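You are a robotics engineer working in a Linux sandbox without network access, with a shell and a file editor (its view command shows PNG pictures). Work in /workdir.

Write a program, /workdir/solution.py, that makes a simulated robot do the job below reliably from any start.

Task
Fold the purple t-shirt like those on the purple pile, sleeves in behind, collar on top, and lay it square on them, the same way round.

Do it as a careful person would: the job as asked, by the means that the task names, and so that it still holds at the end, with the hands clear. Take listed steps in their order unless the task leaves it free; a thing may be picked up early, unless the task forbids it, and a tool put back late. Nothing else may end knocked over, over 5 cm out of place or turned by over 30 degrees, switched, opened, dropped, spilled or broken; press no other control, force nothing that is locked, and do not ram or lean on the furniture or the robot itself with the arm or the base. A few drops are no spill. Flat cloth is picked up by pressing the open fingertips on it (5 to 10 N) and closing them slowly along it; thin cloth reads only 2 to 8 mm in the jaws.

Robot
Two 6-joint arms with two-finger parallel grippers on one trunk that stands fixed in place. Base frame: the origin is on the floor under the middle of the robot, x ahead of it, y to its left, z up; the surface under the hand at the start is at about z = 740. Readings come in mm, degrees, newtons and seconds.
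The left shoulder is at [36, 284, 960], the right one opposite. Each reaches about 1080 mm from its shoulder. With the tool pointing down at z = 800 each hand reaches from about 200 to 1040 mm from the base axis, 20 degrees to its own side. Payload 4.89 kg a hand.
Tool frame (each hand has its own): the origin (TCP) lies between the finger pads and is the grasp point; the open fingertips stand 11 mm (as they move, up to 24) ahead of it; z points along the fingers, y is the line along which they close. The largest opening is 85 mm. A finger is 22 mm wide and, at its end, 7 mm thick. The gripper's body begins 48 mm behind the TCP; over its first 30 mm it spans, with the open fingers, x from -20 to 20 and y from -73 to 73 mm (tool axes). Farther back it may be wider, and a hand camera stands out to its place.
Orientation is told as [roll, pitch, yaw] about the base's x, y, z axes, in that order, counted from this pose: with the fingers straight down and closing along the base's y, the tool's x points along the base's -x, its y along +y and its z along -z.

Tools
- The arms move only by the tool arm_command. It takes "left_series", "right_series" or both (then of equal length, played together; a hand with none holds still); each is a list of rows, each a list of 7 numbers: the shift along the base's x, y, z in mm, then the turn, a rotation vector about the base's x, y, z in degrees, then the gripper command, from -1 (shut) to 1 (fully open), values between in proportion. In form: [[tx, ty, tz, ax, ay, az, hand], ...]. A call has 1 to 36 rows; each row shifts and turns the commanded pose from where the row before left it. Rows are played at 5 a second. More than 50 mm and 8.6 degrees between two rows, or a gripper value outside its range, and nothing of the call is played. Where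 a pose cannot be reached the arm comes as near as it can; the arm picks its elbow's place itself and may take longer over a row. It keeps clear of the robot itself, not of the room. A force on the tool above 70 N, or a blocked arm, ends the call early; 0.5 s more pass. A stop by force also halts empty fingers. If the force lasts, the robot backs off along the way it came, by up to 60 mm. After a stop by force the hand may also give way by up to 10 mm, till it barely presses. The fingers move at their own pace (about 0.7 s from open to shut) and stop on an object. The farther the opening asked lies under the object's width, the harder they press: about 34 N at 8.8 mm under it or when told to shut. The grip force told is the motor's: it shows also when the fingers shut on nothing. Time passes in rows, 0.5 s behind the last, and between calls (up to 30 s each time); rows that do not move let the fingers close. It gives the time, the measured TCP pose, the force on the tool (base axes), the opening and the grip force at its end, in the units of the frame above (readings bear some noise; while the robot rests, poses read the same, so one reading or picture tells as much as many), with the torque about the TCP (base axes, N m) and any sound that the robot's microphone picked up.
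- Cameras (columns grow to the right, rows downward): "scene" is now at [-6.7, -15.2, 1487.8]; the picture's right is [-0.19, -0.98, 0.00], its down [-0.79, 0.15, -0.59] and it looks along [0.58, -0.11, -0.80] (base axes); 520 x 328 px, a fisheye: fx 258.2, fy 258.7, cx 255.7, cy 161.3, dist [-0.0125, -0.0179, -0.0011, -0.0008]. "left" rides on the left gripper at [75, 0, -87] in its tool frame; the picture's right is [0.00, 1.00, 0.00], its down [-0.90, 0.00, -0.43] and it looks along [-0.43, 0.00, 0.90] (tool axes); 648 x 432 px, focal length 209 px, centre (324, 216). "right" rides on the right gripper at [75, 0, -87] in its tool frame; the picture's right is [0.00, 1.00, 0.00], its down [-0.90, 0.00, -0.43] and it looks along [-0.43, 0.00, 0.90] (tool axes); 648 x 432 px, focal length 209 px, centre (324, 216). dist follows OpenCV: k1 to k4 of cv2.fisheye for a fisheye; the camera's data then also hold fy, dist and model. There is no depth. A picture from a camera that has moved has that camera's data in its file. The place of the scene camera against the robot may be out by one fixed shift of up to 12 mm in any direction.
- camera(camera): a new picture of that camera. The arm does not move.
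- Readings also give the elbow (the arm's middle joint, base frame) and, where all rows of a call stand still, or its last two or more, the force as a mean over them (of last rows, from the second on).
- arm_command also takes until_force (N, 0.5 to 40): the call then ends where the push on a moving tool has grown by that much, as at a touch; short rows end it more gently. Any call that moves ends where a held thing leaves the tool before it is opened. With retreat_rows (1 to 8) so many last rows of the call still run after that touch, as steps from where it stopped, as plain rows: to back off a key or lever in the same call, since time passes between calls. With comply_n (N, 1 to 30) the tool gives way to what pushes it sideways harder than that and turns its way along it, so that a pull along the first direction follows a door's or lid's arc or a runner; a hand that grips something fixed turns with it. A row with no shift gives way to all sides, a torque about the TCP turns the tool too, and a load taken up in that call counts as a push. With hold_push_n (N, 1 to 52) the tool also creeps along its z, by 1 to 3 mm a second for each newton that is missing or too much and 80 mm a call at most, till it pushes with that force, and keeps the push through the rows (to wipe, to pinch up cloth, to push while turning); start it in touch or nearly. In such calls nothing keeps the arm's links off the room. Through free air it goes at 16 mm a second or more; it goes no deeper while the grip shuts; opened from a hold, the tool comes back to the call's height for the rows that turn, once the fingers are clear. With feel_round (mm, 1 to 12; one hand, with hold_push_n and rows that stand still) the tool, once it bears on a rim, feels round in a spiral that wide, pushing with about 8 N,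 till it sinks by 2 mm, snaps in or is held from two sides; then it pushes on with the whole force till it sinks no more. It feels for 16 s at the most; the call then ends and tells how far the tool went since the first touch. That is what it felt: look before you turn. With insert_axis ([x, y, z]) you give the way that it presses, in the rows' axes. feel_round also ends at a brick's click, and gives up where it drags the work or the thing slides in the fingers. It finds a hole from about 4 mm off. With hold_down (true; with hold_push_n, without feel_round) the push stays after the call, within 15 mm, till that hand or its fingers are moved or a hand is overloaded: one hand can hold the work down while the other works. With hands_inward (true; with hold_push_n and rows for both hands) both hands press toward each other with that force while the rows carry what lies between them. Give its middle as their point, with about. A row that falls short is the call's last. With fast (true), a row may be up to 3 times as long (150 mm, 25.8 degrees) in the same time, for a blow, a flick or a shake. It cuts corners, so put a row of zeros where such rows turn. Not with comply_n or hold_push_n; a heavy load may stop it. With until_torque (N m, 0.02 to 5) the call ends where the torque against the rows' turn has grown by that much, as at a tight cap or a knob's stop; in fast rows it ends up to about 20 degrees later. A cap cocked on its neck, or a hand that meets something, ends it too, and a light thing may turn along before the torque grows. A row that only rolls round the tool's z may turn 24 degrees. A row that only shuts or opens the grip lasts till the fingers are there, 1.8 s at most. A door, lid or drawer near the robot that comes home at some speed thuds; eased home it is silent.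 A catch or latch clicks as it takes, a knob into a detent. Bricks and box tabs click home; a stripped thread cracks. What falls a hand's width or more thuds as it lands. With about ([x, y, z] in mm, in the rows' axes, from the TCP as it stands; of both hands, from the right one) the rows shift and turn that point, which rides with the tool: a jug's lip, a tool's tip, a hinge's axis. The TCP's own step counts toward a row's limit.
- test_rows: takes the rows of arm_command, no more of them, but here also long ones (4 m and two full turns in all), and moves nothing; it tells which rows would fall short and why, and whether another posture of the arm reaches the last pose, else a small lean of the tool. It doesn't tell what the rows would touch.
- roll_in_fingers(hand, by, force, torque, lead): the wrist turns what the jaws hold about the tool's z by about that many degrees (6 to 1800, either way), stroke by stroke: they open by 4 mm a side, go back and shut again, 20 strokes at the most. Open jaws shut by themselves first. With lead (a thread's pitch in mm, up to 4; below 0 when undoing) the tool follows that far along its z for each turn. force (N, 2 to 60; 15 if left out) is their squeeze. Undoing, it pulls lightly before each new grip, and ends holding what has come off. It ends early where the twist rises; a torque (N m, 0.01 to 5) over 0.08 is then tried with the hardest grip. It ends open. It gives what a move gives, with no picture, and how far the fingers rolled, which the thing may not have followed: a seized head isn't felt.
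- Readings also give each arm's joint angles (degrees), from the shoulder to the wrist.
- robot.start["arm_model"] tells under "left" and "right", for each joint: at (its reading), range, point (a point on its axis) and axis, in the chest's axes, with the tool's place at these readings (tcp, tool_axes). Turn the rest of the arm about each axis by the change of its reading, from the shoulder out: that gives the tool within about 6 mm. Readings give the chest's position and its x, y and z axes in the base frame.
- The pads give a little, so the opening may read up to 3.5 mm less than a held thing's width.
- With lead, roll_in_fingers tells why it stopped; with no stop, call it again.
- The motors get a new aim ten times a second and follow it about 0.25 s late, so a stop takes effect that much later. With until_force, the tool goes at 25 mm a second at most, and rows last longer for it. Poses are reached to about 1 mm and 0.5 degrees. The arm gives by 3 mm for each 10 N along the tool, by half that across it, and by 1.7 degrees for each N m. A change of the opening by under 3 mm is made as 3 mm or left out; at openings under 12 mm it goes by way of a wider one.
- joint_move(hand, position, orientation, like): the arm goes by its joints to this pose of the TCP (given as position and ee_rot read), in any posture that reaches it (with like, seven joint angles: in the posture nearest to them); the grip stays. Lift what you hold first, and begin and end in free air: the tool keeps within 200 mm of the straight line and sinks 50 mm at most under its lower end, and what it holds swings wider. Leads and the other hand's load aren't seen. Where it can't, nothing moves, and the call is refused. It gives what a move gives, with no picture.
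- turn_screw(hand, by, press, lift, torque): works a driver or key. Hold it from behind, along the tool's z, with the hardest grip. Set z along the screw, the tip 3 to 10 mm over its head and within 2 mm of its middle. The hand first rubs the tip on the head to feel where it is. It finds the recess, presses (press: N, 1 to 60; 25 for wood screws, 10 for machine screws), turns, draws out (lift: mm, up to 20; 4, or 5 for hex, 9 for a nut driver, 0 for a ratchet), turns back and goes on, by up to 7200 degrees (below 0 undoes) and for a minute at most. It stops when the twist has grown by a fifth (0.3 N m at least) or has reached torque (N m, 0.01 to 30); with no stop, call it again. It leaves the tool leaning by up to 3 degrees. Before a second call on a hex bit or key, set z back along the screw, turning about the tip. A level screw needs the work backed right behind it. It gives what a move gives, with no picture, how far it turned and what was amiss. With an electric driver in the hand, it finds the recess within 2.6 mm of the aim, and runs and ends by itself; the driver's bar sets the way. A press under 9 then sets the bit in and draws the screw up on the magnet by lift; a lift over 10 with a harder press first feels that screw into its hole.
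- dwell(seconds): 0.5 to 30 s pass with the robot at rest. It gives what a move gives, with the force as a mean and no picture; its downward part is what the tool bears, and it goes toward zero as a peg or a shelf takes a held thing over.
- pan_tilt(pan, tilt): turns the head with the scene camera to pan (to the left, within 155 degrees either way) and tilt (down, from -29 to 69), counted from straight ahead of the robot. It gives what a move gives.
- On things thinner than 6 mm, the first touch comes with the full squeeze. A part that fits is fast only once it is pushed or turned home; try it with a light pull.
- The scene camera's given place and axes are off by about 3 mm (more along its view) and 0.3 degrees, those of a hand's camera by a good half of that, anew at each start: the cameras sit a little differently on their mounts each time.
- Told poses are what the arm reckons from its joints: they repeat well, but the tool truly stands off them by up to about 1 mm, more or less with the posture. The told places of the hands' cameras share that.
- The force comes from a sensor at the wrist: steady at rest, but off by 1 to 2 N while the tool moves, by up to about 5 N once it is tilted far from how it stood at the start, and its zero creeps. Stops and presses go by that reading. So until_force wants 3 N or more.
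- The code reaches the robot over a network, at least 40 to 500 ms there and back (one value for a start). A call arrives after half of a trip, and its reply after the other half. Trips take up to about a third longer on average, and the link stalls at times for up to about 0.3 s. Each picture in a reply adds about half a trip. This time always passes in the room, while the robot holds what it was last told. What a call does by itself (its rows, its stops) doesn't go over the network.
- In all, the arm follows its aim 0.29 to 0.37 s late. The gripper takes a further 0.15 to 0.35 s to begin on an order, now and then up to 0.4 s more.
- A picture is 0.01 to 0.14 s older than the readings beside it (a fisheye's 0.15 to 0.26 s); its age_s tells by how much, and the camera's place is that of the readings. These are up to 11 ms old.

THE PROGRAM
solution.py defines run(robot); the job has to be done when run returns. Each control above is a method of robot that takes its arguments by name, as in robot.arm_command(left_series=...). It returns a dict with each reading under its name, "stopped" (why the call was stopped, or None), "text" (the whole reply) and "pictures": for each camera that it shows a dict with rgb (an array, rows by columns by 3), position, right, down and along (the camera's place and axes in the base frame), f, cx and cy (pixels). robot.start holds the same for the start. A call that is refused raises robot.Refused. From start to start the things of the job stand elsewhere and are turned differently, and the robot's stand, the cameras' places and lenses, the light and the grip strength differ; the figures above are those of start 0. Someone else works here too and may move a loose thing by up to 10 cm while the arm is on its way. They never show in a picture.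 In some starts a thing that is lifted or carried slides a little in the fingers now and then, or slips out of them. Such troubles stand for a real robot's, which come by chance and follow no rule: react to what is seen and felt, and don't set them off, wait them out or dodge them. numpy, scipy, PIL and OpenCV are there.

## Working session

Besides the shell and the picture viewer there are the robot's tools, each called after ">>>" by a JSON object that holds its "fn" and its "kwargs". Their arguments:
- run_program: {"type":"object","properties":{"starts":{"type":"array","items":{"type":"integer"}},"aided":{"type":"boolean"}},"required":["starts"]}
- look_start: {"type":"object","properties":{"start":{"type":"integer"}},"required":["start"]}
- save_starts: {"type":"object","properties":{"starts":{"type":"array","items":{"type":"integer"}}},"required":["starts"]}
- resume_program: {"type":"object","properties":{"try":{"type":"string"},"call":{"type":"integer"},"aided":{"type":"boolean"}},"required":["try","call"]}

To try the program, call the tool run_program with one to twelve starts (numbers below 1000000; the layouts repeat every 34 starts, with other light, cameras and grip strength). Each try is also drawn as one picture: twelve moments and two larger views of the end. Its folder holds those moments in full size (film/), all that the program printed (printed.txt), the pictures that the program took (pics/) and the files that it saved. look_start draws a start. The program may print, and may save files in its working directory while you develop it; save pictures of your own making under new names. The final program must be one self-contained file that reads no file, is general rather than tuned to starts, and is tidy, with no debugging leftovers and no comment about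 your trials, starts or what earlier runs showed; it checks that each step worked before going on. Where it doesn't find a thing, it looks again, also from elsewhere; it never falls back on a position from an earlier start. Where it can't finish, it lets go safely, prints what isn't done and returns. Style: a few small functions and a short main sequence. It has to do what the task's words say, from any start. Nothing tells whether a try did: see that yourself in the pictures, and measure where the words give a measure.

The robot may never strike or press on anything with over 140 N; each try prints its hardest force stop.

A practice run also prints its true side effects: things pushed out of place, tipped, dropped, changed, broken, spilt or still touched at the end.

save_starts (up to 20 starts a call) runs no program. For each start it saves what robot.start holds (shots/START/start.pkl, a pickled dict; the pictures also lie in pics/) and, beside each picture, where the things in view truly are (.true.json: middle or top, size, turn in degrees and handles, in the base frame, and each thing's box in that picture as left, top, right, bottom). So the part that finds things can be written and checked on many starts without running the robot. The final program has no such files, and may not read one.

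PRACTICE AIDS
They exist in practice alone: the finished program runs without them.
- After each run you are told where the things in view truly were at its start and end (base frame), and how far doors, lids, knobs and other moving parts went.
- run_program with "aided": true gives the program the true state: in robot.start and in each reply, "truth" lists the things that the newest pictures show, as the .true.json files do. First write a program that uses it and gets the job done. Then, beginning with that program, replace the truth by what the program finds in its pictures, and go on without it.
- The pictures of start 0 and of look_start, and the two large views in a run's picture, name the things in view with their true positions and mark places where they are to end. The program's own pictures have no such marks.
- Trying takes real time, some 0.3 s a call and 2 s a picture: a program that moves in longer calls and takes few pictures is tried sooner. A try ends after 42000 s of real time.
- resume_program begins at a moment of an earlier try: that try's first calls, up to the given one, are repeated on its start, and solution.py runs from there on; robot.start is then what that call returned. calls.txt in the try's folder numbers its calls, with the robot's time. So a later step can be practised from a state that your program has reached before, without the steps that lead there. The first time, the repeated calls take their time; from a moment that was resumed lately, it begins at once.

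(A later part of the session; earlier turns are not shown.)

View /tmp/m.png

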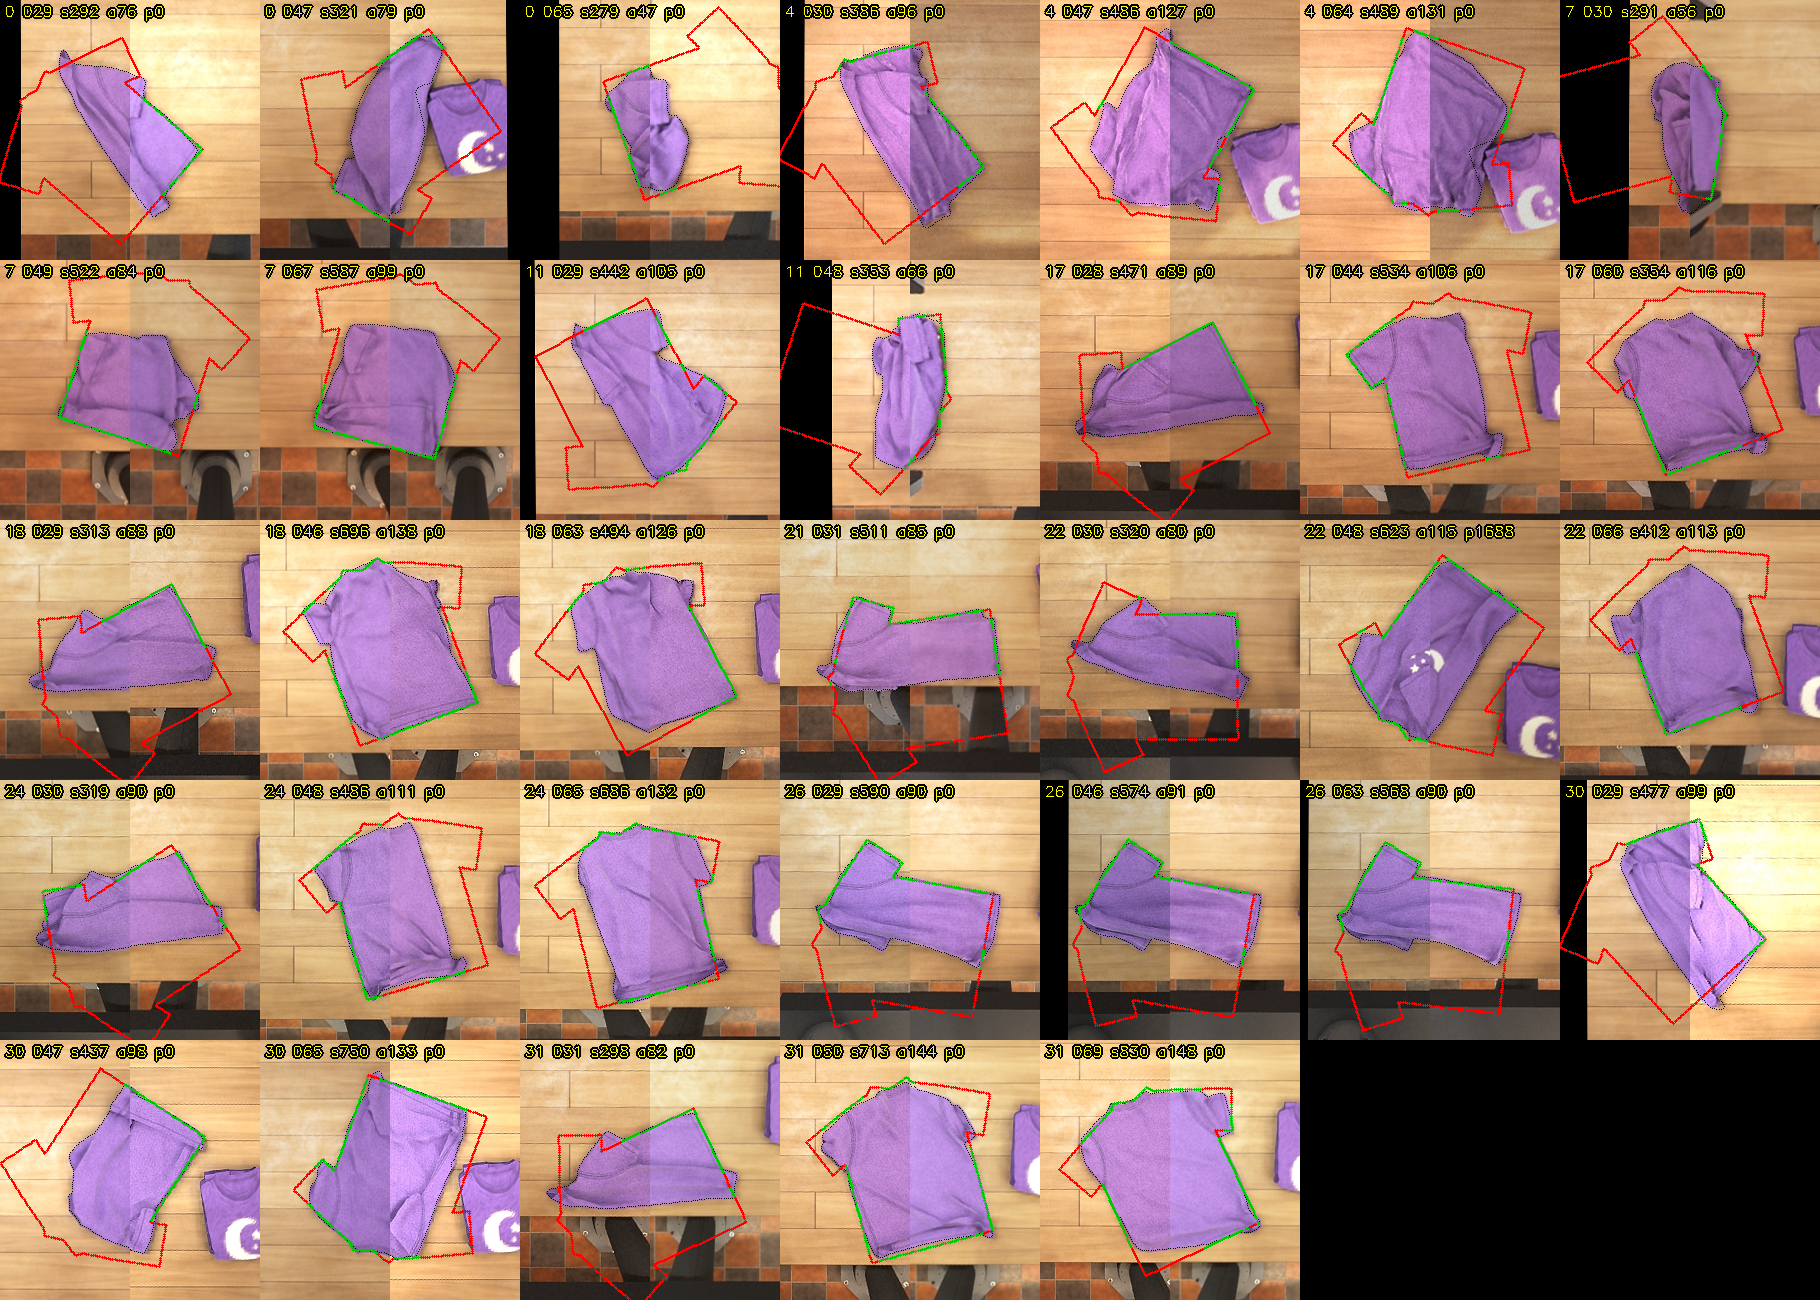

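```bash
cd /workdir; ls; ls src dev mock; wc -l src/*.py dev/*.py mock/*.py
```

```text
dev
mock
pics
runs
shots
solution.py
src
start0
dev:
dry.py
e1.py
e2.py
e3.py
e4.py
fits.py
ld.py
lib.py
looks.py
mk.py
mont.py

mock:
cloth.py
jit.py
par.py
t1.py
t2.py
world.py

src:
a_head.py
b_see.py
c_shirt.py
d_arms.py
e_plan.py
   67 src/a_head.py
  111 src/b_see.py
  101 src/c_shirt.py
  136 src/d_arms.py
   60 src/e_plan.py
   31 dev/dry.py
   18 dev/e1.py
   22 dev/e2.py
   44 dev/e3.py
  175 dev/e4.py
   23 dev/fits.py
   10 dev/ld.py
   83 dev/lib.py
   12 dev/looks.py
    9 dev/mk.py
   18 dev/mont.py
  372 mock/cloth.py
  188 mock/jit.py
    7 mock/par.py
   35 mock/t1.py
   30 mock/t2.py
  160 mock/world.py
 1712 total
```

```bash
cd /workdir; cat src/a_head.py src/b_see.py src/c_shirt.py
```

```text
"""Spread out the crumpled t-shirt, fold it like those on the pile and lay it on them."""
import itertools
from collections import namedtuple

import cv2
import numpy as np
from scipy import ndimage
from scipy.spatial import cKDTree
from scipy.spatial.transform import Rotation

HANDS = ("left", "right")
TABLE_Z = 740.0
PILE_HEIGHT = 41.0


class Trouble(Exception):
    """A step has failed in a way that the step itself cannot mend."""


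# ---------------------------------------------------------------- plane geometry

def unit(v):
    return np.asarray(v, float) / (np.linalg.norm(v, axis=-1, keepdims=True) + 1e-9)


def along(degrees):
    return np.array([np.cos(np.radians(degrees)), np.sin(np.radians(degrees))])


def bearing(v):
    return np.degrees(np.arctan2(v[1], v[0]))


def across(v):
    return np.asarray(v)[..., ::-1] * (-1, 1)


def wrap(degrees, period=360.0):
    return (degrees + period / 2) % period - period / 2


class Box(namedtuple("Box", "centre heading length width", defaults=(0, 0))):
    """A rectangle in the plane. Its own coordinates run along the heading and to the left of it."""

    def axes(self):
        return np.array([along(self.heading), along(self.heading + 90)])

    def place(self, own):
        return self.centre + np.asarray(own, float) @ self.axes()

    def own(self, points):
        return (np.asarray(points, float)[..., :2] - self.centre) @ self.axes().T

    def outside(self, points):
        """Signed distance of points from the outline, negative within."""
        over = np.abs(self.own(points)) - (self.length / 2, self.width / 2)
        return np.linalg.norm(np.maximum(over, 0), axis=-1) + np.minimum(over.max(-1), 0)

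    def corners(self):
        return self.place(np.array([[1, 1], [1, -1], [-1, -1], [-1, 1]]) * (self.length / 2, self.width / 2))


def box_round(points):
    """The smallest rectangle round the points, headed along its longer side."""
    centre, (a, b), angle = cv2.minAreaRect(np.asarray(points, np.float32))
    return Box(np.array(centre), angle + (0 if a >= b else 90), max(a, b), min(a, b))


# ---------------------------------------------------------------- pictures

def project(picture, points):
    """Pixels of base-frame points; those out of view land far outside the picture."""
    axes = np.array([picture["right"], picture["down"], picture["along"]], np.float32)
    x, y, z = np.moveaxis((points - np.asarray(picture["position"], np.float32)) @ axes.T, -1, 0)
    if picture.get("model") == "fisheye":
        radius = np.hypot(x, y) + 1e-6
        angle = np.arctan2(radius, z)
        scale = angle * np.polyval([*picture["dist"][::-1], 1.0], angle ** 2) / radius
        scale = np.where(angle < 1.0, scale, 1e4)
    else:
        scale = np.where(z > 1, 1 / np.maximum(z, 1), 1e4)
    u = picture["cx"] + picture["f"] * x * scale
    v = picture["cy"] + picture.get("fy", picture["f"]) * y * scale
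    return np.stack([u - 0.5, v - 0.5], -1).astype(np.float32)


def colours(rgb):
    """Redness, yellowness and brightness as logarithms; the first two hardly change with the light."""
    red, green, blue = np.moveaxis(np.log(rgb.astype(np.float32) + 6), -1, 0)
    return red - green, green - blue, green


def is_purple(rgb):
    redness, yellowness, _ = colours(rgb)
    return (yellowness < -0.13) & (redness > 0.03) & (rgb[..., 2] > 22)


def disc(radius):
    size = 2 * max(1, round(radius)) + 1
    return cv2.getStructuringElement(cv2.MORPH_ELLIPSE, (size, size))


def morph(mask, operation, radius):
    return cv2.morphologyEx(mask.astype(np.uint8), operation, disc(radius)) > 0


def blobs(mask, least):
    """The connected parts of a mask that have at least so many pixels, the largest first."""
    count, labels, stats, _ = cv2.connectedComponentsWithStats(mask.astype(np.uint8))
    order = sorted(range(1, count), key=lambda i: -stats[i, cv2.CC_STAT_AREA])
    return [labels == i for i in order if stats[i, cv2.CC_STAT_AREA] >= least]


class Grid:
    """A level patch of the base frame as an image: columns run along x, rows along y."""

    def __init__(self, centre, half_size, step):
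        self.step = step
        self.origin = np.asarray(centre, float) - half_size
        ticks = np.arange(0, 2 * half_size, step, dtype=np.float32)
        self.points = np.stack(np.meshgrid(ticks, ticks), -1) + self.origin.astype(np.float32)

    def view(self, picture, height):
        """The picture as it falls on the patch at that height; what is out of view is black."""
        level = np.full(self.points.shape[:2] + (1,), height, np.float32)
        pixels = project(picture, np.concatenate([self.points, level], -1))
        return cv2.remap(np.ascontiguousarray(picture["rgb"]), pixels, None, cv2.INTER_LINEAR)

    def pixels(self, points):
        return (np.asarray(points) - self.origin) / self.step

    def outline(self, mask):
        contours, _ = cv2.findContours(mask.astype(np.uint8), cv2.RETR_EXTERNAL, cv2.CHAIN_APPROX_NONE)
        return max(contours, key=len)[:, 0] * self.step + self.origin

    def area(self, mask):
        return mask.sum() * self.step ** 2


def cloth_masks(rgb, step):
    """All the purple cloth in a top view, and the pale print on it."""
    purple = morph(is_purple(rgb), cv2.MORPH_OPEN, 1)
    if not purple.any():
        return purple, purple
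    _, yellowness, brightness = colours(rgb)
    near = morph(purple, cv2.MORPH_DILATE, 30 / step)
    wood = np.median(yellowness[near & ~purple])
    pale = (yellowness < 0.5 * wood) & (brightness > np.median(brightness[purple]) + 0.3)
    pale = morph(pale & ~purple & morph(purple, cv2.MORPH_CLOSE, 30 / step), cv2.MORPH_OPEN, 1)
    return morph(purple | pale, cv2.MORPH_CLOSE, 1), pale


def find_table(pictures):
    """The table top: the rectangle round all that has the colour of the wood beside the shirts."""
    grid = Grid((900, 100), 1300, 6.0)
    top = np.zeros(grid.points.shape[:2], bool)
    for picture in pictures:
        rgb = cv2.GaussianBlur(grid.view(picture, TABLE_Z), (0, 0), 0.8)
        cloth = morph(is_purple(rgb), cv2.MORPH_OPEN, 3) & (np.linalg.norm(grid.points, axis=-1) < 1200)
        beside = morph(cloth, cv2.MORPH_DILATE, 12) & ~morph(cloth, cv2.MORPH_DILATE, 4) & (rgb[..., 0] > 30)
        if beside.sum() < 200:
            continue
        redness, yellowness, _ = colours(rgb)
        red, yellow = np.median(redness[beside]), np.median(yellowness[beside])
        wood = (np.abs(redness - red) < 0.09) & (np.abs(yellowness - yellow) < 0.3 * yellow)
        wood = morph(wood, cv2.MORPH_OPEN, 4)
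        top |= sum((part for part in blobs(wood, 300) if (part & beside).any()), cloth)
    parts = blobs(morph(top, cv2.MORPH_CLOSE, 4), 3000)
    if not parts:
        return None
    rough = box_round(grid.outline(morph(parts[0], cv2.MORPH_OPEN, 8)))
    ends = []
    for own in rough.own(grid.points[parts[0]]).T:
        counts, edges = np.histogram(own, np.arange(own.min(), own.max() + 12, 12))
        full = np.flatnonzero(counts > 0.45 * np.percentile(counts, 70))
        ends.append((edges[full[0]], edges[full[-1] + 1]))
    return Box(rough.place(np.mean(ends, 1)), rough.heading, *np.ptp(ends, axis=1))



# ---------------------------------------------------------------- the shirt's shape

# The flat shirt, from the middle of its hem: along towards the collar, and to the side.
HEM_CORNER, ARMPIT, CUFF, SLEEVE_TIP = (0, 169), (275, 169), (256, 210), (360, 256)
SHOULDER, NECK_SIDE, COLLAR_TIP, NAPE = (415, 135), (444, 62), (460, 50), (442, 0)
HALF_PATTERN = np.array([(0, 0), HEM_CORNER, ARMPIT, CUFF, SLEEVE_TIP, SHOULDER, NECK_SIDE, COLLAR_TIP, NAPE], float)
PRINT_MIDDLE = (286, 15)
SPACING = 6.0


def resample(polygon):
    """Evenly spaced points round a polygon, anticlockwise, and the outward normals there."""
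    if cv2.contourArea(np.float32(polygon), True) < 0:
        polygon = polygon[::-1]
    closed = np.vstack([polygon, polygon[:1]])
    walked = np.append(0, np.cumsum(np.linalg.norm(np.diff(closed, axis=0), axis=1)))
    points = np.stack([np.interp(np.arange(0, walked[-1], SPACING), walked, c) for c in closed.T], -1)
    return points, across(unit(np.roll(points, 2, 0) - np.roll(points, -2, 0)))


PATTERN, PATTERN_NORMALS = resample(np.vstack([HALF_PATTERN, HALF_PATTERN[-2:0:-1] * (1, -1)]))


class Sight:
    """The loose shirt as seen from above."""

    def __init__(self, grid, mask, pale):
        self.points, self.printed = grid.points[mask], grid.points[pale & mask]
        self.area, self.print_area = grid.area(mask), grid.area(pale & mask)
        self.centre = self.points.mean(0)
        self.outline, self.normals = resample(ndimage.gaussian_filter1d(grid.outline(mask), 1.5, axis=0, mode="wrap"))
        self.tree = cKDTree(np.hstack([self.outline, 18 * self.normals]))

    def matches(self, frame):
        """For each point of the pattern laid at the frame: how well the outline follows it, and which point does."""
        gap, nearest = self.tree.query(np.hstack([frame.place(PATTERN), 18 * PATTERN_NORMALS @ frame.axes()]))
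        return np.exp(-(gap / 11) ** 2), nearest

    def settle(self, frame):
        """Nudges the pattern on to the stretches of outline that it nearly follows."""
        for softness in (0.25, 0.25, 0.5, 0.5, 1, 1):
            quality, nearest = self.matches(frame)
            placed, normals = frame.place(PATTERN), self.normals[nearest]
            levers = np.column_stack([normals, (across(placed - frame.centre) * normals).sum(1) / 300])
            weighted = levers.T * quality ** softness
            errors = ((self.outline[nearest] - placed) * normals).sum(1)
            change = np.linalg.solve(weighted @ levers + 0.5 * np.eye(3), weighted @ errors)
            frame = Box(frame.centre + change[:2], frame.heading + np.degrees(change[2] / 300))
        return frame

    def support(self, frame):
        """The length of outline that the pattern explains, less a share for all that speaks against it."""
        quality, _ = self.matches(frame)
        polygon = np.float32(PATTERN[::2])
        stray = np.mean([cv2.pointPolygonTest(polygon, p, True) < -12 for p in frame.own(self.points[::97]).tolist()])
        support = SPACING * quality.sum() - stray * self.area / 50
        if self.print_area > 1500:
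            support += 150 * (np.linalg.norm(frame.own(self.printed).mean(0) - PRINT_MIDDLE) < 45)
        return support

    def fit(self):
        """Where the flat pattern lies, judged by as much of its outline as shows."""
        guesses = []
        for heading in range(0, 360, 5):
            axes = Box(0, heading).axes()
            seen, known = np.nonzero(self.normals @ (PATTERN_NORMALS @ axes).T > 0.96)
            offsets = self.outline[seen] - PATTERN[known] @ axes - self.centre
            votes, *edges = np.histogram2d(*offsets.T, bins=100, range=[(-600, 600)] * 2)
            votes = cv2.GaussianBlur(votes, (0, 0), 0.7)
            row, column = np.unravel_index(votes.argmax(), votes.shape)
            guesses.append((votes.max(), Box(self.centre + (edges[0][row] + 6, edges[1][column] + 6), heading)))
        guesses.sort(key=lambda guess: -guess[0])
        return max((self.settle(frame) for _, frame in guesses[:24]), key=self.support)

    def follows(self, frame, start, end):
        """The share of the pattern's edge within a rectangle of its own coordinates that shows in the outline."""
        within = ((PATTERN >= np.minimum(start, end)) & (PATTERN <= np.maximum(start, end))).all(1)
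        return np.mean(self.matches(frame)[0][within] > 0.25)


def sight_of(pictures, bench, centre):
    """Joins hand-camera pictures into one view of the loose shirt; None if it is in none of them."""
    grid = Grid(centre, 560, 2.5)
    level = np.dstack([grid.points, np.full(grid.points.shape[:2], TABLE_Z + 4, np.float32)])
    nearest = np.full(level.shape[:2], np.inf)
    cloth, pale = np.zeros((2,) + nearest.shape, bool)
    for picture in pictures:
        column, row = np.moveaxis(project(picture, level), -1, 0)
        clear = (np.abs(column - picture["cx"]) < picture["cx"] - 2) & (row > 1) & (row < picture["cy"] + 22)
        eye = np.asarray(picture["position"])
        over_pile = eye[:2] + (grid.points - eye[:2]) * (1 - PILE_HEIGHT / (eye[2] - TABLE_Z))
        clear &= np.minimum(bench.pile.outside(over_pile), bench.pile.outside(grid.points)) > 14
        distance = np.where(clear, np.linalg.norm(grid.points - eye[:2], axis=-1), np.inf)
        better = distance < nearest
        for merged, mask in zip((cloth, pale), cloth_masks(grid.view(picture, TABLE_Z + 4), grid.step)):
            merged[better] = mask[better]
        nearest = np.minimum(nearest, distance)
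    parts = blobs(cloth & (bench.table.outside(grid.points) < 25), 8000 / grid.step ** 2)
    return Sight(grid, ndimage.binary_fill_holes(parts[0]), pale) if parts else None
```

```bash
cd /workdir; cat src/d_arms.py src/e_plan.py; cat dev/mk.py; cat dev/e4.py
```

```text
# ---------------------------------------------------------------- the arms

SIDE = {"left": 1, "right": -1}
BASE = {hand: np.array([60.0, 420.0 * side]) for hand, side in SIDE.items()}
FINGERTIP = 22.0
ARM_SPAN = 803.0
UPRIGHT_REACH = 895.0
FULL_REACH = 1035.0


class Pose(namedtuple("Pose", "point yaw lean opening")):
    """Where the fingertips are, the hand's turn, the way it leans (degrees along x and y), the jaws' opening."""

    def rotation(self):
        return (Rotation.from_rotvec([self.lean[1], -self.lean[0], 0], degrees=True)
                * Rotation.from_euler("z", self.yaw, degrees=True))

    def pointing(self):
        angle = np.radians(np.linalg.norm(self.lean))
        return np.append(unit(self.lean) * np.sin(angle), -np.cos(angle))

    def tcp(self):
        return self.point - FINGERTIP * self.pointing()

    def blend(self, other, part):
        return Pose(*(a + (b - a) * part for a, b in zip(self[:3], other[:3])), other.opening)

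    def raised(self, height):
        return self._replace(point=self.point + (0, 0, height))


def arm_heading(hand, point):
    """The direction of the upright plane in which the arm lies when its wrist is over the point."""
    offset = point[:2] - BASE[hand]
    return bearing(offset) + SIDE[hand] * np.degrees(np.arcsin(134 / max(np.linalg.norm(offset), 140)))


def in_reach(hand, pose):
    pointing = pose.pointing()
    wrist = pose.point - (242 + FINGERTIP) * pointing
    outward = along(arm_heading(hand, wrist))
    wrist = wrist - 100 * unit(np.cross(pointing, np.append(across(outward), 0)))
    return np.hypot((wrist[:2] - BASE[hand]) @ outward, wrist[2] - 960) <= ARM_SPAN


def reaching(hand, spot, height, yaw, opening=0.0, toward=None):
    """The pose at that height over the table, leaning outward no more than the arm needs."""
    point = np.append(spot, TABLE_Z + height)
    heading = arm_heading(hand, point)
    toward = along(heading if toward is None else toward)
    yaw = heading + np.clip(yaw - heading, -160, 160)
    for lean in np.arange(0, np.interp(height, [0, 150], [40, 70]), 2.0):
        pose = Pose(point, yaw, lean * toward, opening)
        if in_reach(hand, pose):
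            break
    return pose


def pinching(hand, spot, closing, opening):
    """The pose with both fingertips on the table, closing along the given line as far as reach allows."""
    heading = arm_heading(hand, spot)
    freedom = np.interp(np.linalg.norm(spot - BASE[hand]), [UPRIGHT_REACH, UPRIGHT_REACH + 5, FULL_REACH], [90, 60, 10])
    yaw = heading + np.clip(wrap(bearing(closing) + 90 - heading, 180), -freedom, freedom)
    pose = reaching(hand, spot, 0, yaw, opening, toward=yaw)
    return pose.raised(11 * np.sin(np.radians(np.linalg.norm(pose.lean))) - np.interp(opening, [45, 60, 85], [0, 3, 11]))


class Arms:
    """Moves the two hands through poses and keeps track of where they are."""

    def __init__(self, robot):
        self.robot = robot
        self.pose = {}
        for hand in HANDS:
            opening = robot.start[hand + "_opening"]
            self.pose[hand] = Pose(None, 0.0, None, min(opening, 85.0) if opening > 15 else 0.0)
        self.read(robot.start)

    def read(self, reply):
        self.reply = reply
        for hand, last in self.pose.items():
            rotation = Rotation.from_euler("xyz", reply[hand + "_ee_rot"], degrees=True)
            pointing = rotation.apply([0, 0, -1])
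            lean = unit(pointing[:2]) * np.degrees(np.arccos(min(1.0, -pointing[2])))
            upright = Rotation.from_rotvec([lean[1], -lean[0], 0], degrees=True).inv() * rotation
            point = reply[hand + "_position"] + FINGERTIP * pointing
            heading = arm_heading(hand, point)
            yaw = heading + wrap(upright.as_rotvec(degrees=True)[2] - heading)
            self.pose[hand] = Pose(point, yaw, lean, last.opening)

    def play(self, series, **options):
        """Sends rows for the hands named; tells whether all of them were played."""
        for first in range(0, len(next(iter(series.values()))), 36):
            part = {hand + "_series": np.array(rows[first:first + 36], float).tolist() for hand, rows in series.items()}
            self.read(self.robot.arm_command(**part, **options))
            for hand in series:
                self.pose[hand] = self.pose[hand]._replace(opening=(part[hand + "_series"][-1][6] + 1) * 42.5)
            if self.reply["stopped"]:
                return False
        return True

    def move(self, *stops, step=48.0, **options):
        """Takes the hands through the stops, each a pose for one or both, by at most step mm a row."""
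        at = {hand: self.pose[hand] for hand in HANDS if any(hand in stop for stop in stops)}
        series = {hand: [] for hand in at}
        most_turn = 22.0 if options.get("fast") else 7.5
        for stop in stops:
            to = {**at, **stop}
            count = int(max(max(np.linalg.norm(to[h].tcp() - at[h].tcp()) / step,
                                np.hypot(to[h].yaw - at[h].yaw, np.linalg.norm(to[h].lean - at[h].lean)) / most_turn)
                            for h in at)) + 1
            for hand in at:
                path = [at[hand].blend(to[hand], i / count) for i in range(count + 1)]
                for a, b in itertools.pairwise(path):
                    turn = (b.rotation() * a.rotation().inv()).as_rotvec(degrees=True)
                    series[hand].append([*(b.tcp() - a.tcp()), *turn, b.opening / 42.5 - 1])
            at = to
        return self.play(series, **options)

    def jaws(self, hands, openings, **options):
        """Rows that stand still, one for each opening."""
        return self.play({hand: [[0] * 6 + [opening / 42.5 - 1] for opening in openings] for hand in hands}, **options)

    def to(self, spots, height, turn=0.0):
        """A stop with the hands over these spots, their jaws as they are."""
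        return {hand: reaching(hand, spot, height, self.pose[hand].yaw + turn, self.pose[hand].opening)
                for hand, spot in spots.items()}

    def spots(self, hands):
        return {hand: self.pose[hand].point[:2] for hand in hands}

    def picture(self, camera):
        reply = self.robot.camera(camera=camera)
        return reply["pictures"][camera]


# ---------------------------------------------------------------- where to work

def strain(hand, spots, height=0.0):
    """How awkward it is for the hand to reach the spots: nothing when near, over 10 when it cannot."""
    distance = np.linalg.norm(spots - BASE[hand], axis=-1)
    limit = np.interp(height, [0, 380, 500, 620], [FULL_REACH, FULL_REACH, 1000, 935])
    return ((np.maximum(distance - limit + 160, 0) / 160) ** 2 + np.maximum(distance - limit, 0) / 2
            + np.maximum(330 - distance, 0) / 20)


def off_arm(hand, spot, other):
    """How far the other spot lies to the inner side of the arm that reaches the spot."""
    arm, offset = spot - BASE[hand], other - BASE[hand]
    part = np.clip((arm * offset).sum(-1) / (arm * arm).sum(-1), 0, 1)
    distance = np.linalg.norm(offset - part[..., None] * arm, axis=-1)
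    inner = SIDE[hand] * (arm[..., 1] * offset[..., 0] - arm[..., 0] * offset[..., 1]) > 0
    return np.where(inner | (part == 1), distance, -distance)


def pair_strain(left, right, height=0.0):
    """The same for both hands at once, which also have to keep clear of each other's arms."""
    room = np.minimum(off_arm("left", left, right), off_arm("right", right, left))
    return (strain("left", left, height) + strain("right", right, height)
            + (np.maximum(200 - room, 0) / 80) ** 2 + np.maximum(120 - room, 0) / 3)


def either_way(first, second):
    """The strain of taking one hand along each of two paths, shared out the better way."""
    return np.minimum(sum(pair_strain(a, b) for a, b in zip(first, second)),
                      sum(pair_strain(b, a) for a, b in zip(first, second)))


def either_hand(path):
    return np.minimum(*(sum(strain(hand, spot) for spot in path) for hand in HANDS))


class Bench:
    """The table and the pile on it."""

    def __init__(self, table, pile):
        self.table, self.pile = table, pile
        own = np.mgrid[-table.length / 2:table.length / 2:25, -table.width / 2:table.width / 2:25]
        spots = table.place(own.reshape(2, -1).T)
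        self.spots = spots[np.minimum(strain("left", spots), strain("right", spots)) < 30]

    def crowding(self, spots):
        """The cost of cloth lying at the spots: nothing when well on the table and clear of the pile."""
        clear = np.minimum(-self.table.outside(spots) - 10, self.pile.outside(spots) - 10)
        return (np.clip(60 - clear, 0, 60) / 60) ** 2 + np.maximum(-clear, 0) / 10

    def best(self, headings, cost):
        """The spot and heading of least cost; cost gets a function that places own coordinates there."""
        found = []
        for heading in headings:
            costs = cost(lambda *own: self.spots + np.array(own) @ [along(heading), along(heading + 90)])
            found.append((costs.min(), heading, self.spots[costs.argmin()]))
        least, heading, spot = min(found, key=lambda entry: entry[0])
        return Box(spot, heading, 0, 0), least

import sys,glob,os
def source(tail=None,only=None):
    s=''.join(open(f).read() for f in sorted(glob.glob('/workdir/src/*.py')) if not only or os.path.basename(f)[0] in only)
    return s+(open(tail).read() if tail else '')
def module(tail=None,only=None):
    import types,linecache
    m=types.ModuleType('sol'); src=source(tail,only); name='<sol %s %s>'%(tail,only); linecache.cache[name]=(len(src),None,src.splitlines(True),name); exec(compile(src,name,'exec'),m.__dict__); return m
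if __name__=='__main__':
    open('/workdir/solution.py','w').write(source(sys.argv[1] if len(sys.argv)>1 else None))

import os, time
class Log:
    def __init__(s,r):
        s.r=r; s.start=r.start; s.Refused=r.Refused; s.t0=time.time(); s.n=0; s.truth=None; s.note(r.start,'start')
    def note(s,o,tag):
        T=[t for t in o.get('truth') or [] if t['name']=='purple t-shirt']
        if T: s.truth=T[0]
        if 'clock' not in o: return o
        f=lambda v:' '.join('%.0f'%x for x in v)
        print('#%d %s t=%.1f real=%.0f'%(s.n,tag,o['clock'],time.time()-s.t0),*['%s(%s|%s|F %s|o %.1f)'%(h[0],f(o[h+'_position']),f(o[h+'_ee_rot']),f(o[h+'_contact_force']),o[h+'_opening']) for h in HANDS],(o['stopped'] or '')[:90],flush=True)
        if T: print('     T',' | '.join(f(c) for c in T[0].get('own_corners',[])),'N',f(T[0].get('neck',[])),'open',T[0].get('lies_open'),'top',T[0].get('top_z'),{k:v for k,v in T[0].items() if k not in('name','own_corners','neck','lies_open','top_z','box','corners','centre')} or '',flush=True)
        return o
    def __getattr__(s,k):
        def call(**kw):
            s.n+=1
            return s.note(getattr(s.r,k)(**kw),k[:6]+' '+(kw.get('camera') or ''))
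        return call

def say(*a): print('==',*a,flush=True)
def pinch(A,V,grasps,thick=4,opening=None,push=7):
    w=opening or V['w']
    P={h:pinching(h,s,c,w) for h,(s,c) in grasps.items()}
    say('pinch',{h:(p.point.round(),round(p.yaw),p.lean.round()) for h,p in P.items()})
    A.move({h:p.raised(90) for h,p in P.items()},{h:p.raised(thick+3) for h,p in P.items()})
    A.jaws(P,[w]*3+[w*(1-(i+1)/V['n']) for i in range(V['n'])],hold_push_n=push,insert_axis=[0,0,-1])
def release(A,hands,up=110):
    A.jaws(hands,[40])
    A.move({h:A.pose[h].raised(up) for h in hands},step=40)
def look(A,c,hands=HANDS):
    A.move({h:reaching(h,np.array([min(c[0],820),c[1]+SIDE[h]*130]),430,-90*SIDE[h],85) for h in hands})
    return [A.picture(h) for h in hands]
def pair(first,second):
    a=sum(pair_strain(p,q) for p,q in zip(first,second)); b=sum(pair_strain(q,p) for p,q in zip(first,second))
    return (('left','right'),a) if a<=b else (('right','left'),b)
def corners(R):
    return np.array(R.truth['own_corners'])[:,:2],np.array(R.truth['neck'])[:2]
def inward(mask,grid,p,r=45):
    pts=grid.points[mask]; d=np.linalg.norm(pts-p,axis=1); q=pts[d<r]
    return unit(q.mean(0)-p) if len(q)>5 else unit(pts.mean(0)-p)
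def shirt_mask(pics,B,c):
    grid=Grid(c,500,2.5); m=np.zeros(grid.points.shape[:2],bool)
    for p in pics: m|=cloth_masks(grid.view(p,TABLE_Z+5),grid.step)[0]
    m&=(B.pile.outside(grid.points)>35)&(B.table.outside(grid.points)<0)
    return blobs(m,50)[0],grid
def corner_grasp(V,p,inw,inset=18):
    return (p+inw*inset, across(inw) if V['dir']=='across' else inw)
def hang(A,B,V,D0,Dmax,H,mid,e):
    sp=A.spots(HANDS); turn=wrap(bearing(e)-bearing(sp['left']-sp['right']))
    at=lambda D:{h:mid+SIDE[h]*e*D/2 for h in HANDS}
    A.move(A.to(sp,130),A.to(at(D0),H,turn))
    A.move(A.to(at(Dmax),H),step=12,until_force=3.5)
    sp=A.spots(HANDS); D=np.linalg.norm(sp['left']-sp['right']); say('width',D)
    if V['shake']:
        A.play({h:[[0,0,z,0,0,0,-1] for z in (-90,0,90,0,-90,0,90)] for h in HANDS},fast=True)
    A.picture('scene')
    return D-8
def lay(A,F,D,L,s,V):
    # F: frame with origin between the hands at the end, heading toward the trailing end; s: side of left hand
    at=lambda a:{h:F.place((a,s*SIDE[h]*D/2)) for h in HANDS}
    sp=A.spots(HANDS); t=at(0); turn=wrap(bearing(t['left']-t['right'])-bearing(sp['left']-sp['right']))
    A.move(A.to(at(L+20),L+40,turn),A.to(at(L+20),L+40,turn),A.to(at(70),35,turn),A.to(at(0),10,turn),step=V['step'])
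    release(A,HANDS)
def lay_cost(B,D,L,s,flat):
    def cost(at):
        c=pair_strain(at(0,s*D/2),at(0,-s*D/2))+pair_strain(at(L+20,s*D/2),at(L+20,-s*D/2),L+40)
        c=c+sum(B.crowding(at(a,b)) for a in (0,L/2,L) for b in (-D/2,0,D/2))
        if not flat: return c+sum(either_way([at(0,b)],[at(L,b/2)]) for b in(-D/2,D/2))*.5
        for k in (1,-1):
            c=c+B.crowding(at(400,k*280))+B.crowding(at(310,k*240))
            hem,slv=[at(10,k*160),at(10,k*50)],[at(370,k*255),at(370,-k*45)]
            c=c+np.minimum(either_way(hem,slv),3+either_hand(hem)+either_hand(slv))
        return c+either_way([at(460,90),at(10,90)],[at(460,-90),at(10,-90)])
    return cost
def arc(A,paths,rise=0.6,end=12):
    hs=list(paths); stops=[]
    for t,k in ((0.12,0.55),(0.3,0.9),(0.5,1),(0.7,0.85),(0.88,0.45),(1,0)):
        st={}
        for h,(p,q) in paths.items():
            r=np.linalg.norm(q-p)/2
            st.update(A.to({h:p+(q-p)*t},max(k*(rise*r+15),0)+end*t))
        stops.append(st)
    A.move(*stops,step=30)
def run(robot):
    sid=int(os.getcwd().split('start')[-1].split('_')[0]); print(sid,time.ctime())
    k=[0,4,7,11,17,18,21,22,24,26,30,31].index(sid)
    V=dict(w=(45,45,32)[k%3],n=(2,1)[k//6],dir=('across','along')[k%2],shake=(k//2)%2,step=(48,35)[(k//3)%2],two=k%4!=3,half=('top','hem')[(k//2)%2],last=('mid','two','two')[k%3])
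    print(V)
    R=Log(robot); A=Arms(R)
    P=[t for t in robot.start['truth'] if t['name'].startswith('folded')]; P=max(P,key=lambda t:t['centre'][2])
    B=Bench(find_table(robot.start['pictures'].values()),Box(np.array(P['centre'][:2]),P['yaw']+90,244,215)); print(B.table,B.pile)
    R.pan_tilt(pan=10,tilt=45)
    C,N=corners(R); a0,b0=np.array([435,20.]),np.array([645,-64.])
    th=bearing(N-C[0])-bearing(b0-a0); HF=Box((C[0]+N)/2,th,0,0); tab=HF.place(np.array([643,-25])-(a0+b0)/2)
    look(A,np.array(R.truth['centre'][:2]))
    A.move({'right':reaching('right',np.array([450,-400.]),400,0,85)})
    pinch(A,V,{'left':(tab,along(th+90))},thick=6,opening=45)
    def cost(at):
        return strain('left',at(-100,0),600)+pair_strain(at(350,0),at(0,0))+sum(B.crowding(at(a,b)) for a in(-100,0,120,240) for b in(-80,80))
    F,c=B.best(range(60,120,15),cost); say('strip',F,c)
    A.move(A.to(A.spots(['left']),250),A.to({'left':F.place((-100,0))},600))
    A.move(A.to({'left':F.place((350,0))},130))
    A.move({'right':reaching('right',F.place((-60,0)),230,F.heading,V['w'])})
    pic=A.picture('right'); A.picture('scene')
    m,grid=shirt_mask([pic],B,F.centre)
    pts=grid.points[m]; tip=pts[np.argmax(np.linalg.norm(pts-F.place((350,0)),axis=1))]
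    say('tip',tip)
    pinch(A,V,{'right':corner_grasp(V,tip,inward(m,grid,tip))})
    F,c=B.best(range(-60,61,15),lay_cost(B,510,320,1,False)); say('lay1',F,c)
    D=hang(A,B,V,440,620,400,F.place((340,0)),along(F.heading+90))
    lay(A,F,D,320,1,V)
    for attempt in range(3):
        pics=look(A,F.place((200,0))); A.picture('scene')
        C,N=corners(R)
        if attempt and R.truth['lies_open']>0.88 and down: break
        if attempt==2: break
        m,grid=shirt_mask(pics,B,F.place((200,0)))
        hs,c=pair([C[0]],[C[1]]); say('hem',hs,c)
        pinch(A,V,{h:corner_grasp(V,p,inward(m,grid,p)) for h,p in zip(hs,C[:2])})
        mid=np.array([600,F.centre[1]])
        D=hang(A,B,V,260,420,530,mid,along(90))
        p=A.picture('scene'); rgb=p['rgb']; pur=morph(is_purple(rgb),cv2.MORPH_OPEN,1)
        uv=project(p,np.array([[*mid,TABLE_Z+330]],np.float32))[0].astype(int)
        part=min(blobs(pur,300),key=lambda b:np.linalg.norm(np.argwhere(b)[:,::-1]-uv,axis=1).min())
        holes=ndimage.binary_fill_holes(morph(part,cv2.MORPH_CLOSE,4))&~pur&(rgb.mean(2)>1.6*np.median(rgb[part].mean(1)))
        front=holes.sum()>25; say('print pixels',holes.sum())
        s=1 if front else -1
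        F,c=B.best([(0 if front else 180)+a for a in range(-75,76,15)],lay_cost(B,D,480,s,True)); say('lay2',F,c)
        lay(A,F,D,480,s,V); down=True
    if R.truth['lies_open']<0.7: return
    hm=(C[0]+C[1])/2; S=Box(hm,bearing(N-hm),0,0); L=np.linalg.norm(N-hm)
    own=S.own(C); say('own',own.round(),L)
    for k2 in (1,-1):
        C,N=corners(R); own=S.own(C)
        hem=own[np.argmax(own[:2,1]*k2)]+(16,-k2*14); slv=own[2+np.argmax(own[2:,1]*k2)]+(-22,-k2*24)
        line=k2*104
        paths=[[S.place(p),S.place((p[0],2*line-p[1]))] for p in (hem,slv)]
        closing=S.axes()[0 if V['dir']=='across' else 1]
        hs,c=pair(*paths); say('side',hs,c,np.round(paths))
        if V['two'] and c<8: jobs=[dict(zip(hs,paths))]
        else: jobs=[{min(HANDS,key=lambda h:sum(strain(h,q) for q in p)):p} for p in paths[::-1]]
        for job in jobs:
            for h in HANDS:
                if h not in job: A.move({h:reaching(h,BASE[h]+(380,60*SIDE[h]),400,0,85)})
            pinch(A,V,{h:(p[0],closing) for h,p in job.items()})
            arc(A,job); release(A,job)
        look(A,S.place((240,0)))
    top,bot=L-12,14
    a,b=(top,bot+8) if V['half']=='top' else (bot,top-8)
    paths=[[S.place((a,y)),S.place((b,y))] for y in (85,-85)]
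    hs,c=pair(*paths); say('half',hs,c)
    job=dict(zip(hs,paths))
    pinch(A,V,{h:(p[0],S.axes()[1 if V['dir']=='across' else 0]) for h,p in job.items()},thick=8,opening=50)
    arc(A,job,end=22); release(A,job)
    pics=look(A,S.place((b+np.sign(a-b)*120,0))); m,grid=shirt_mask(pics,B,S.place((b,0)))
    out=np.sign(b-a); own=S.own(grid.points[m]); edge=out*np.percentile(out*own[:,0],97.5); y0=np.mean(np.percentile(own[:,1],[2,98])); Lp=np.ptp(np.percentile(own[:,0],[1,99]))
    say('packet',edge,y0,Lp,np.ptp(np.percentile(own[:,1],[1,99])))
    # turn that brings the hanging packet's front to face the pile's near end
    facing=S.heading+(0 if out>0 else 180)+(0 if V['half']=='top' else 180)
    turn=wrap(B.pile.heading-facing); say('turn',turn)
    two=V['last']=='two' and abs(turn)<100
    if two:
        hs,c=pair([S.place((edge,80))],[S.place((edge,-80))]); ys=dict(zip(hs,(80,-80))); land={'left':80,'right':-80}
    else:
        A.move({'left':reaching('left',BASE['left']+(380,60),400,0,85)}); ys={'right':0}; land={'right':0}
    pinch(A,V,{h:(S.place((edge-out*14,y0+y)),S.axes()[0]) for h,y in ys.items()},thick=12,opening=65,push=9)
    if not two and abs(A.pose['right'].yaw+turn-arm_heading('right',B.pile.centre))>160: turn-=np.sign(turn)*360
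    at=lambda a:{h:B.pile.place((a,y)) for h,y in land.items()}
    sp=A.spots(ys); back={h:p-out*S.axes()[0]*150 for h,p in sp.items()}
    A.move(A.to(back,200),A.to(back,330),step=35); A.picture('scene')
    A.move(A.to(at(-122),330,turn),step=35); A.picture('scene')
    A.move(A.to(at(-122),41+225),A.to(at(-20),41+170),A.to(at(80),41+60),A.to(at(108),41+12),step=28)
    release(A,ys)
    look(A,B.pile.centre,['right']); A.picture('scene')
    A.move({'right':reaching('right',B.pile.centre,200,0,85)}); A.picture('right')
```

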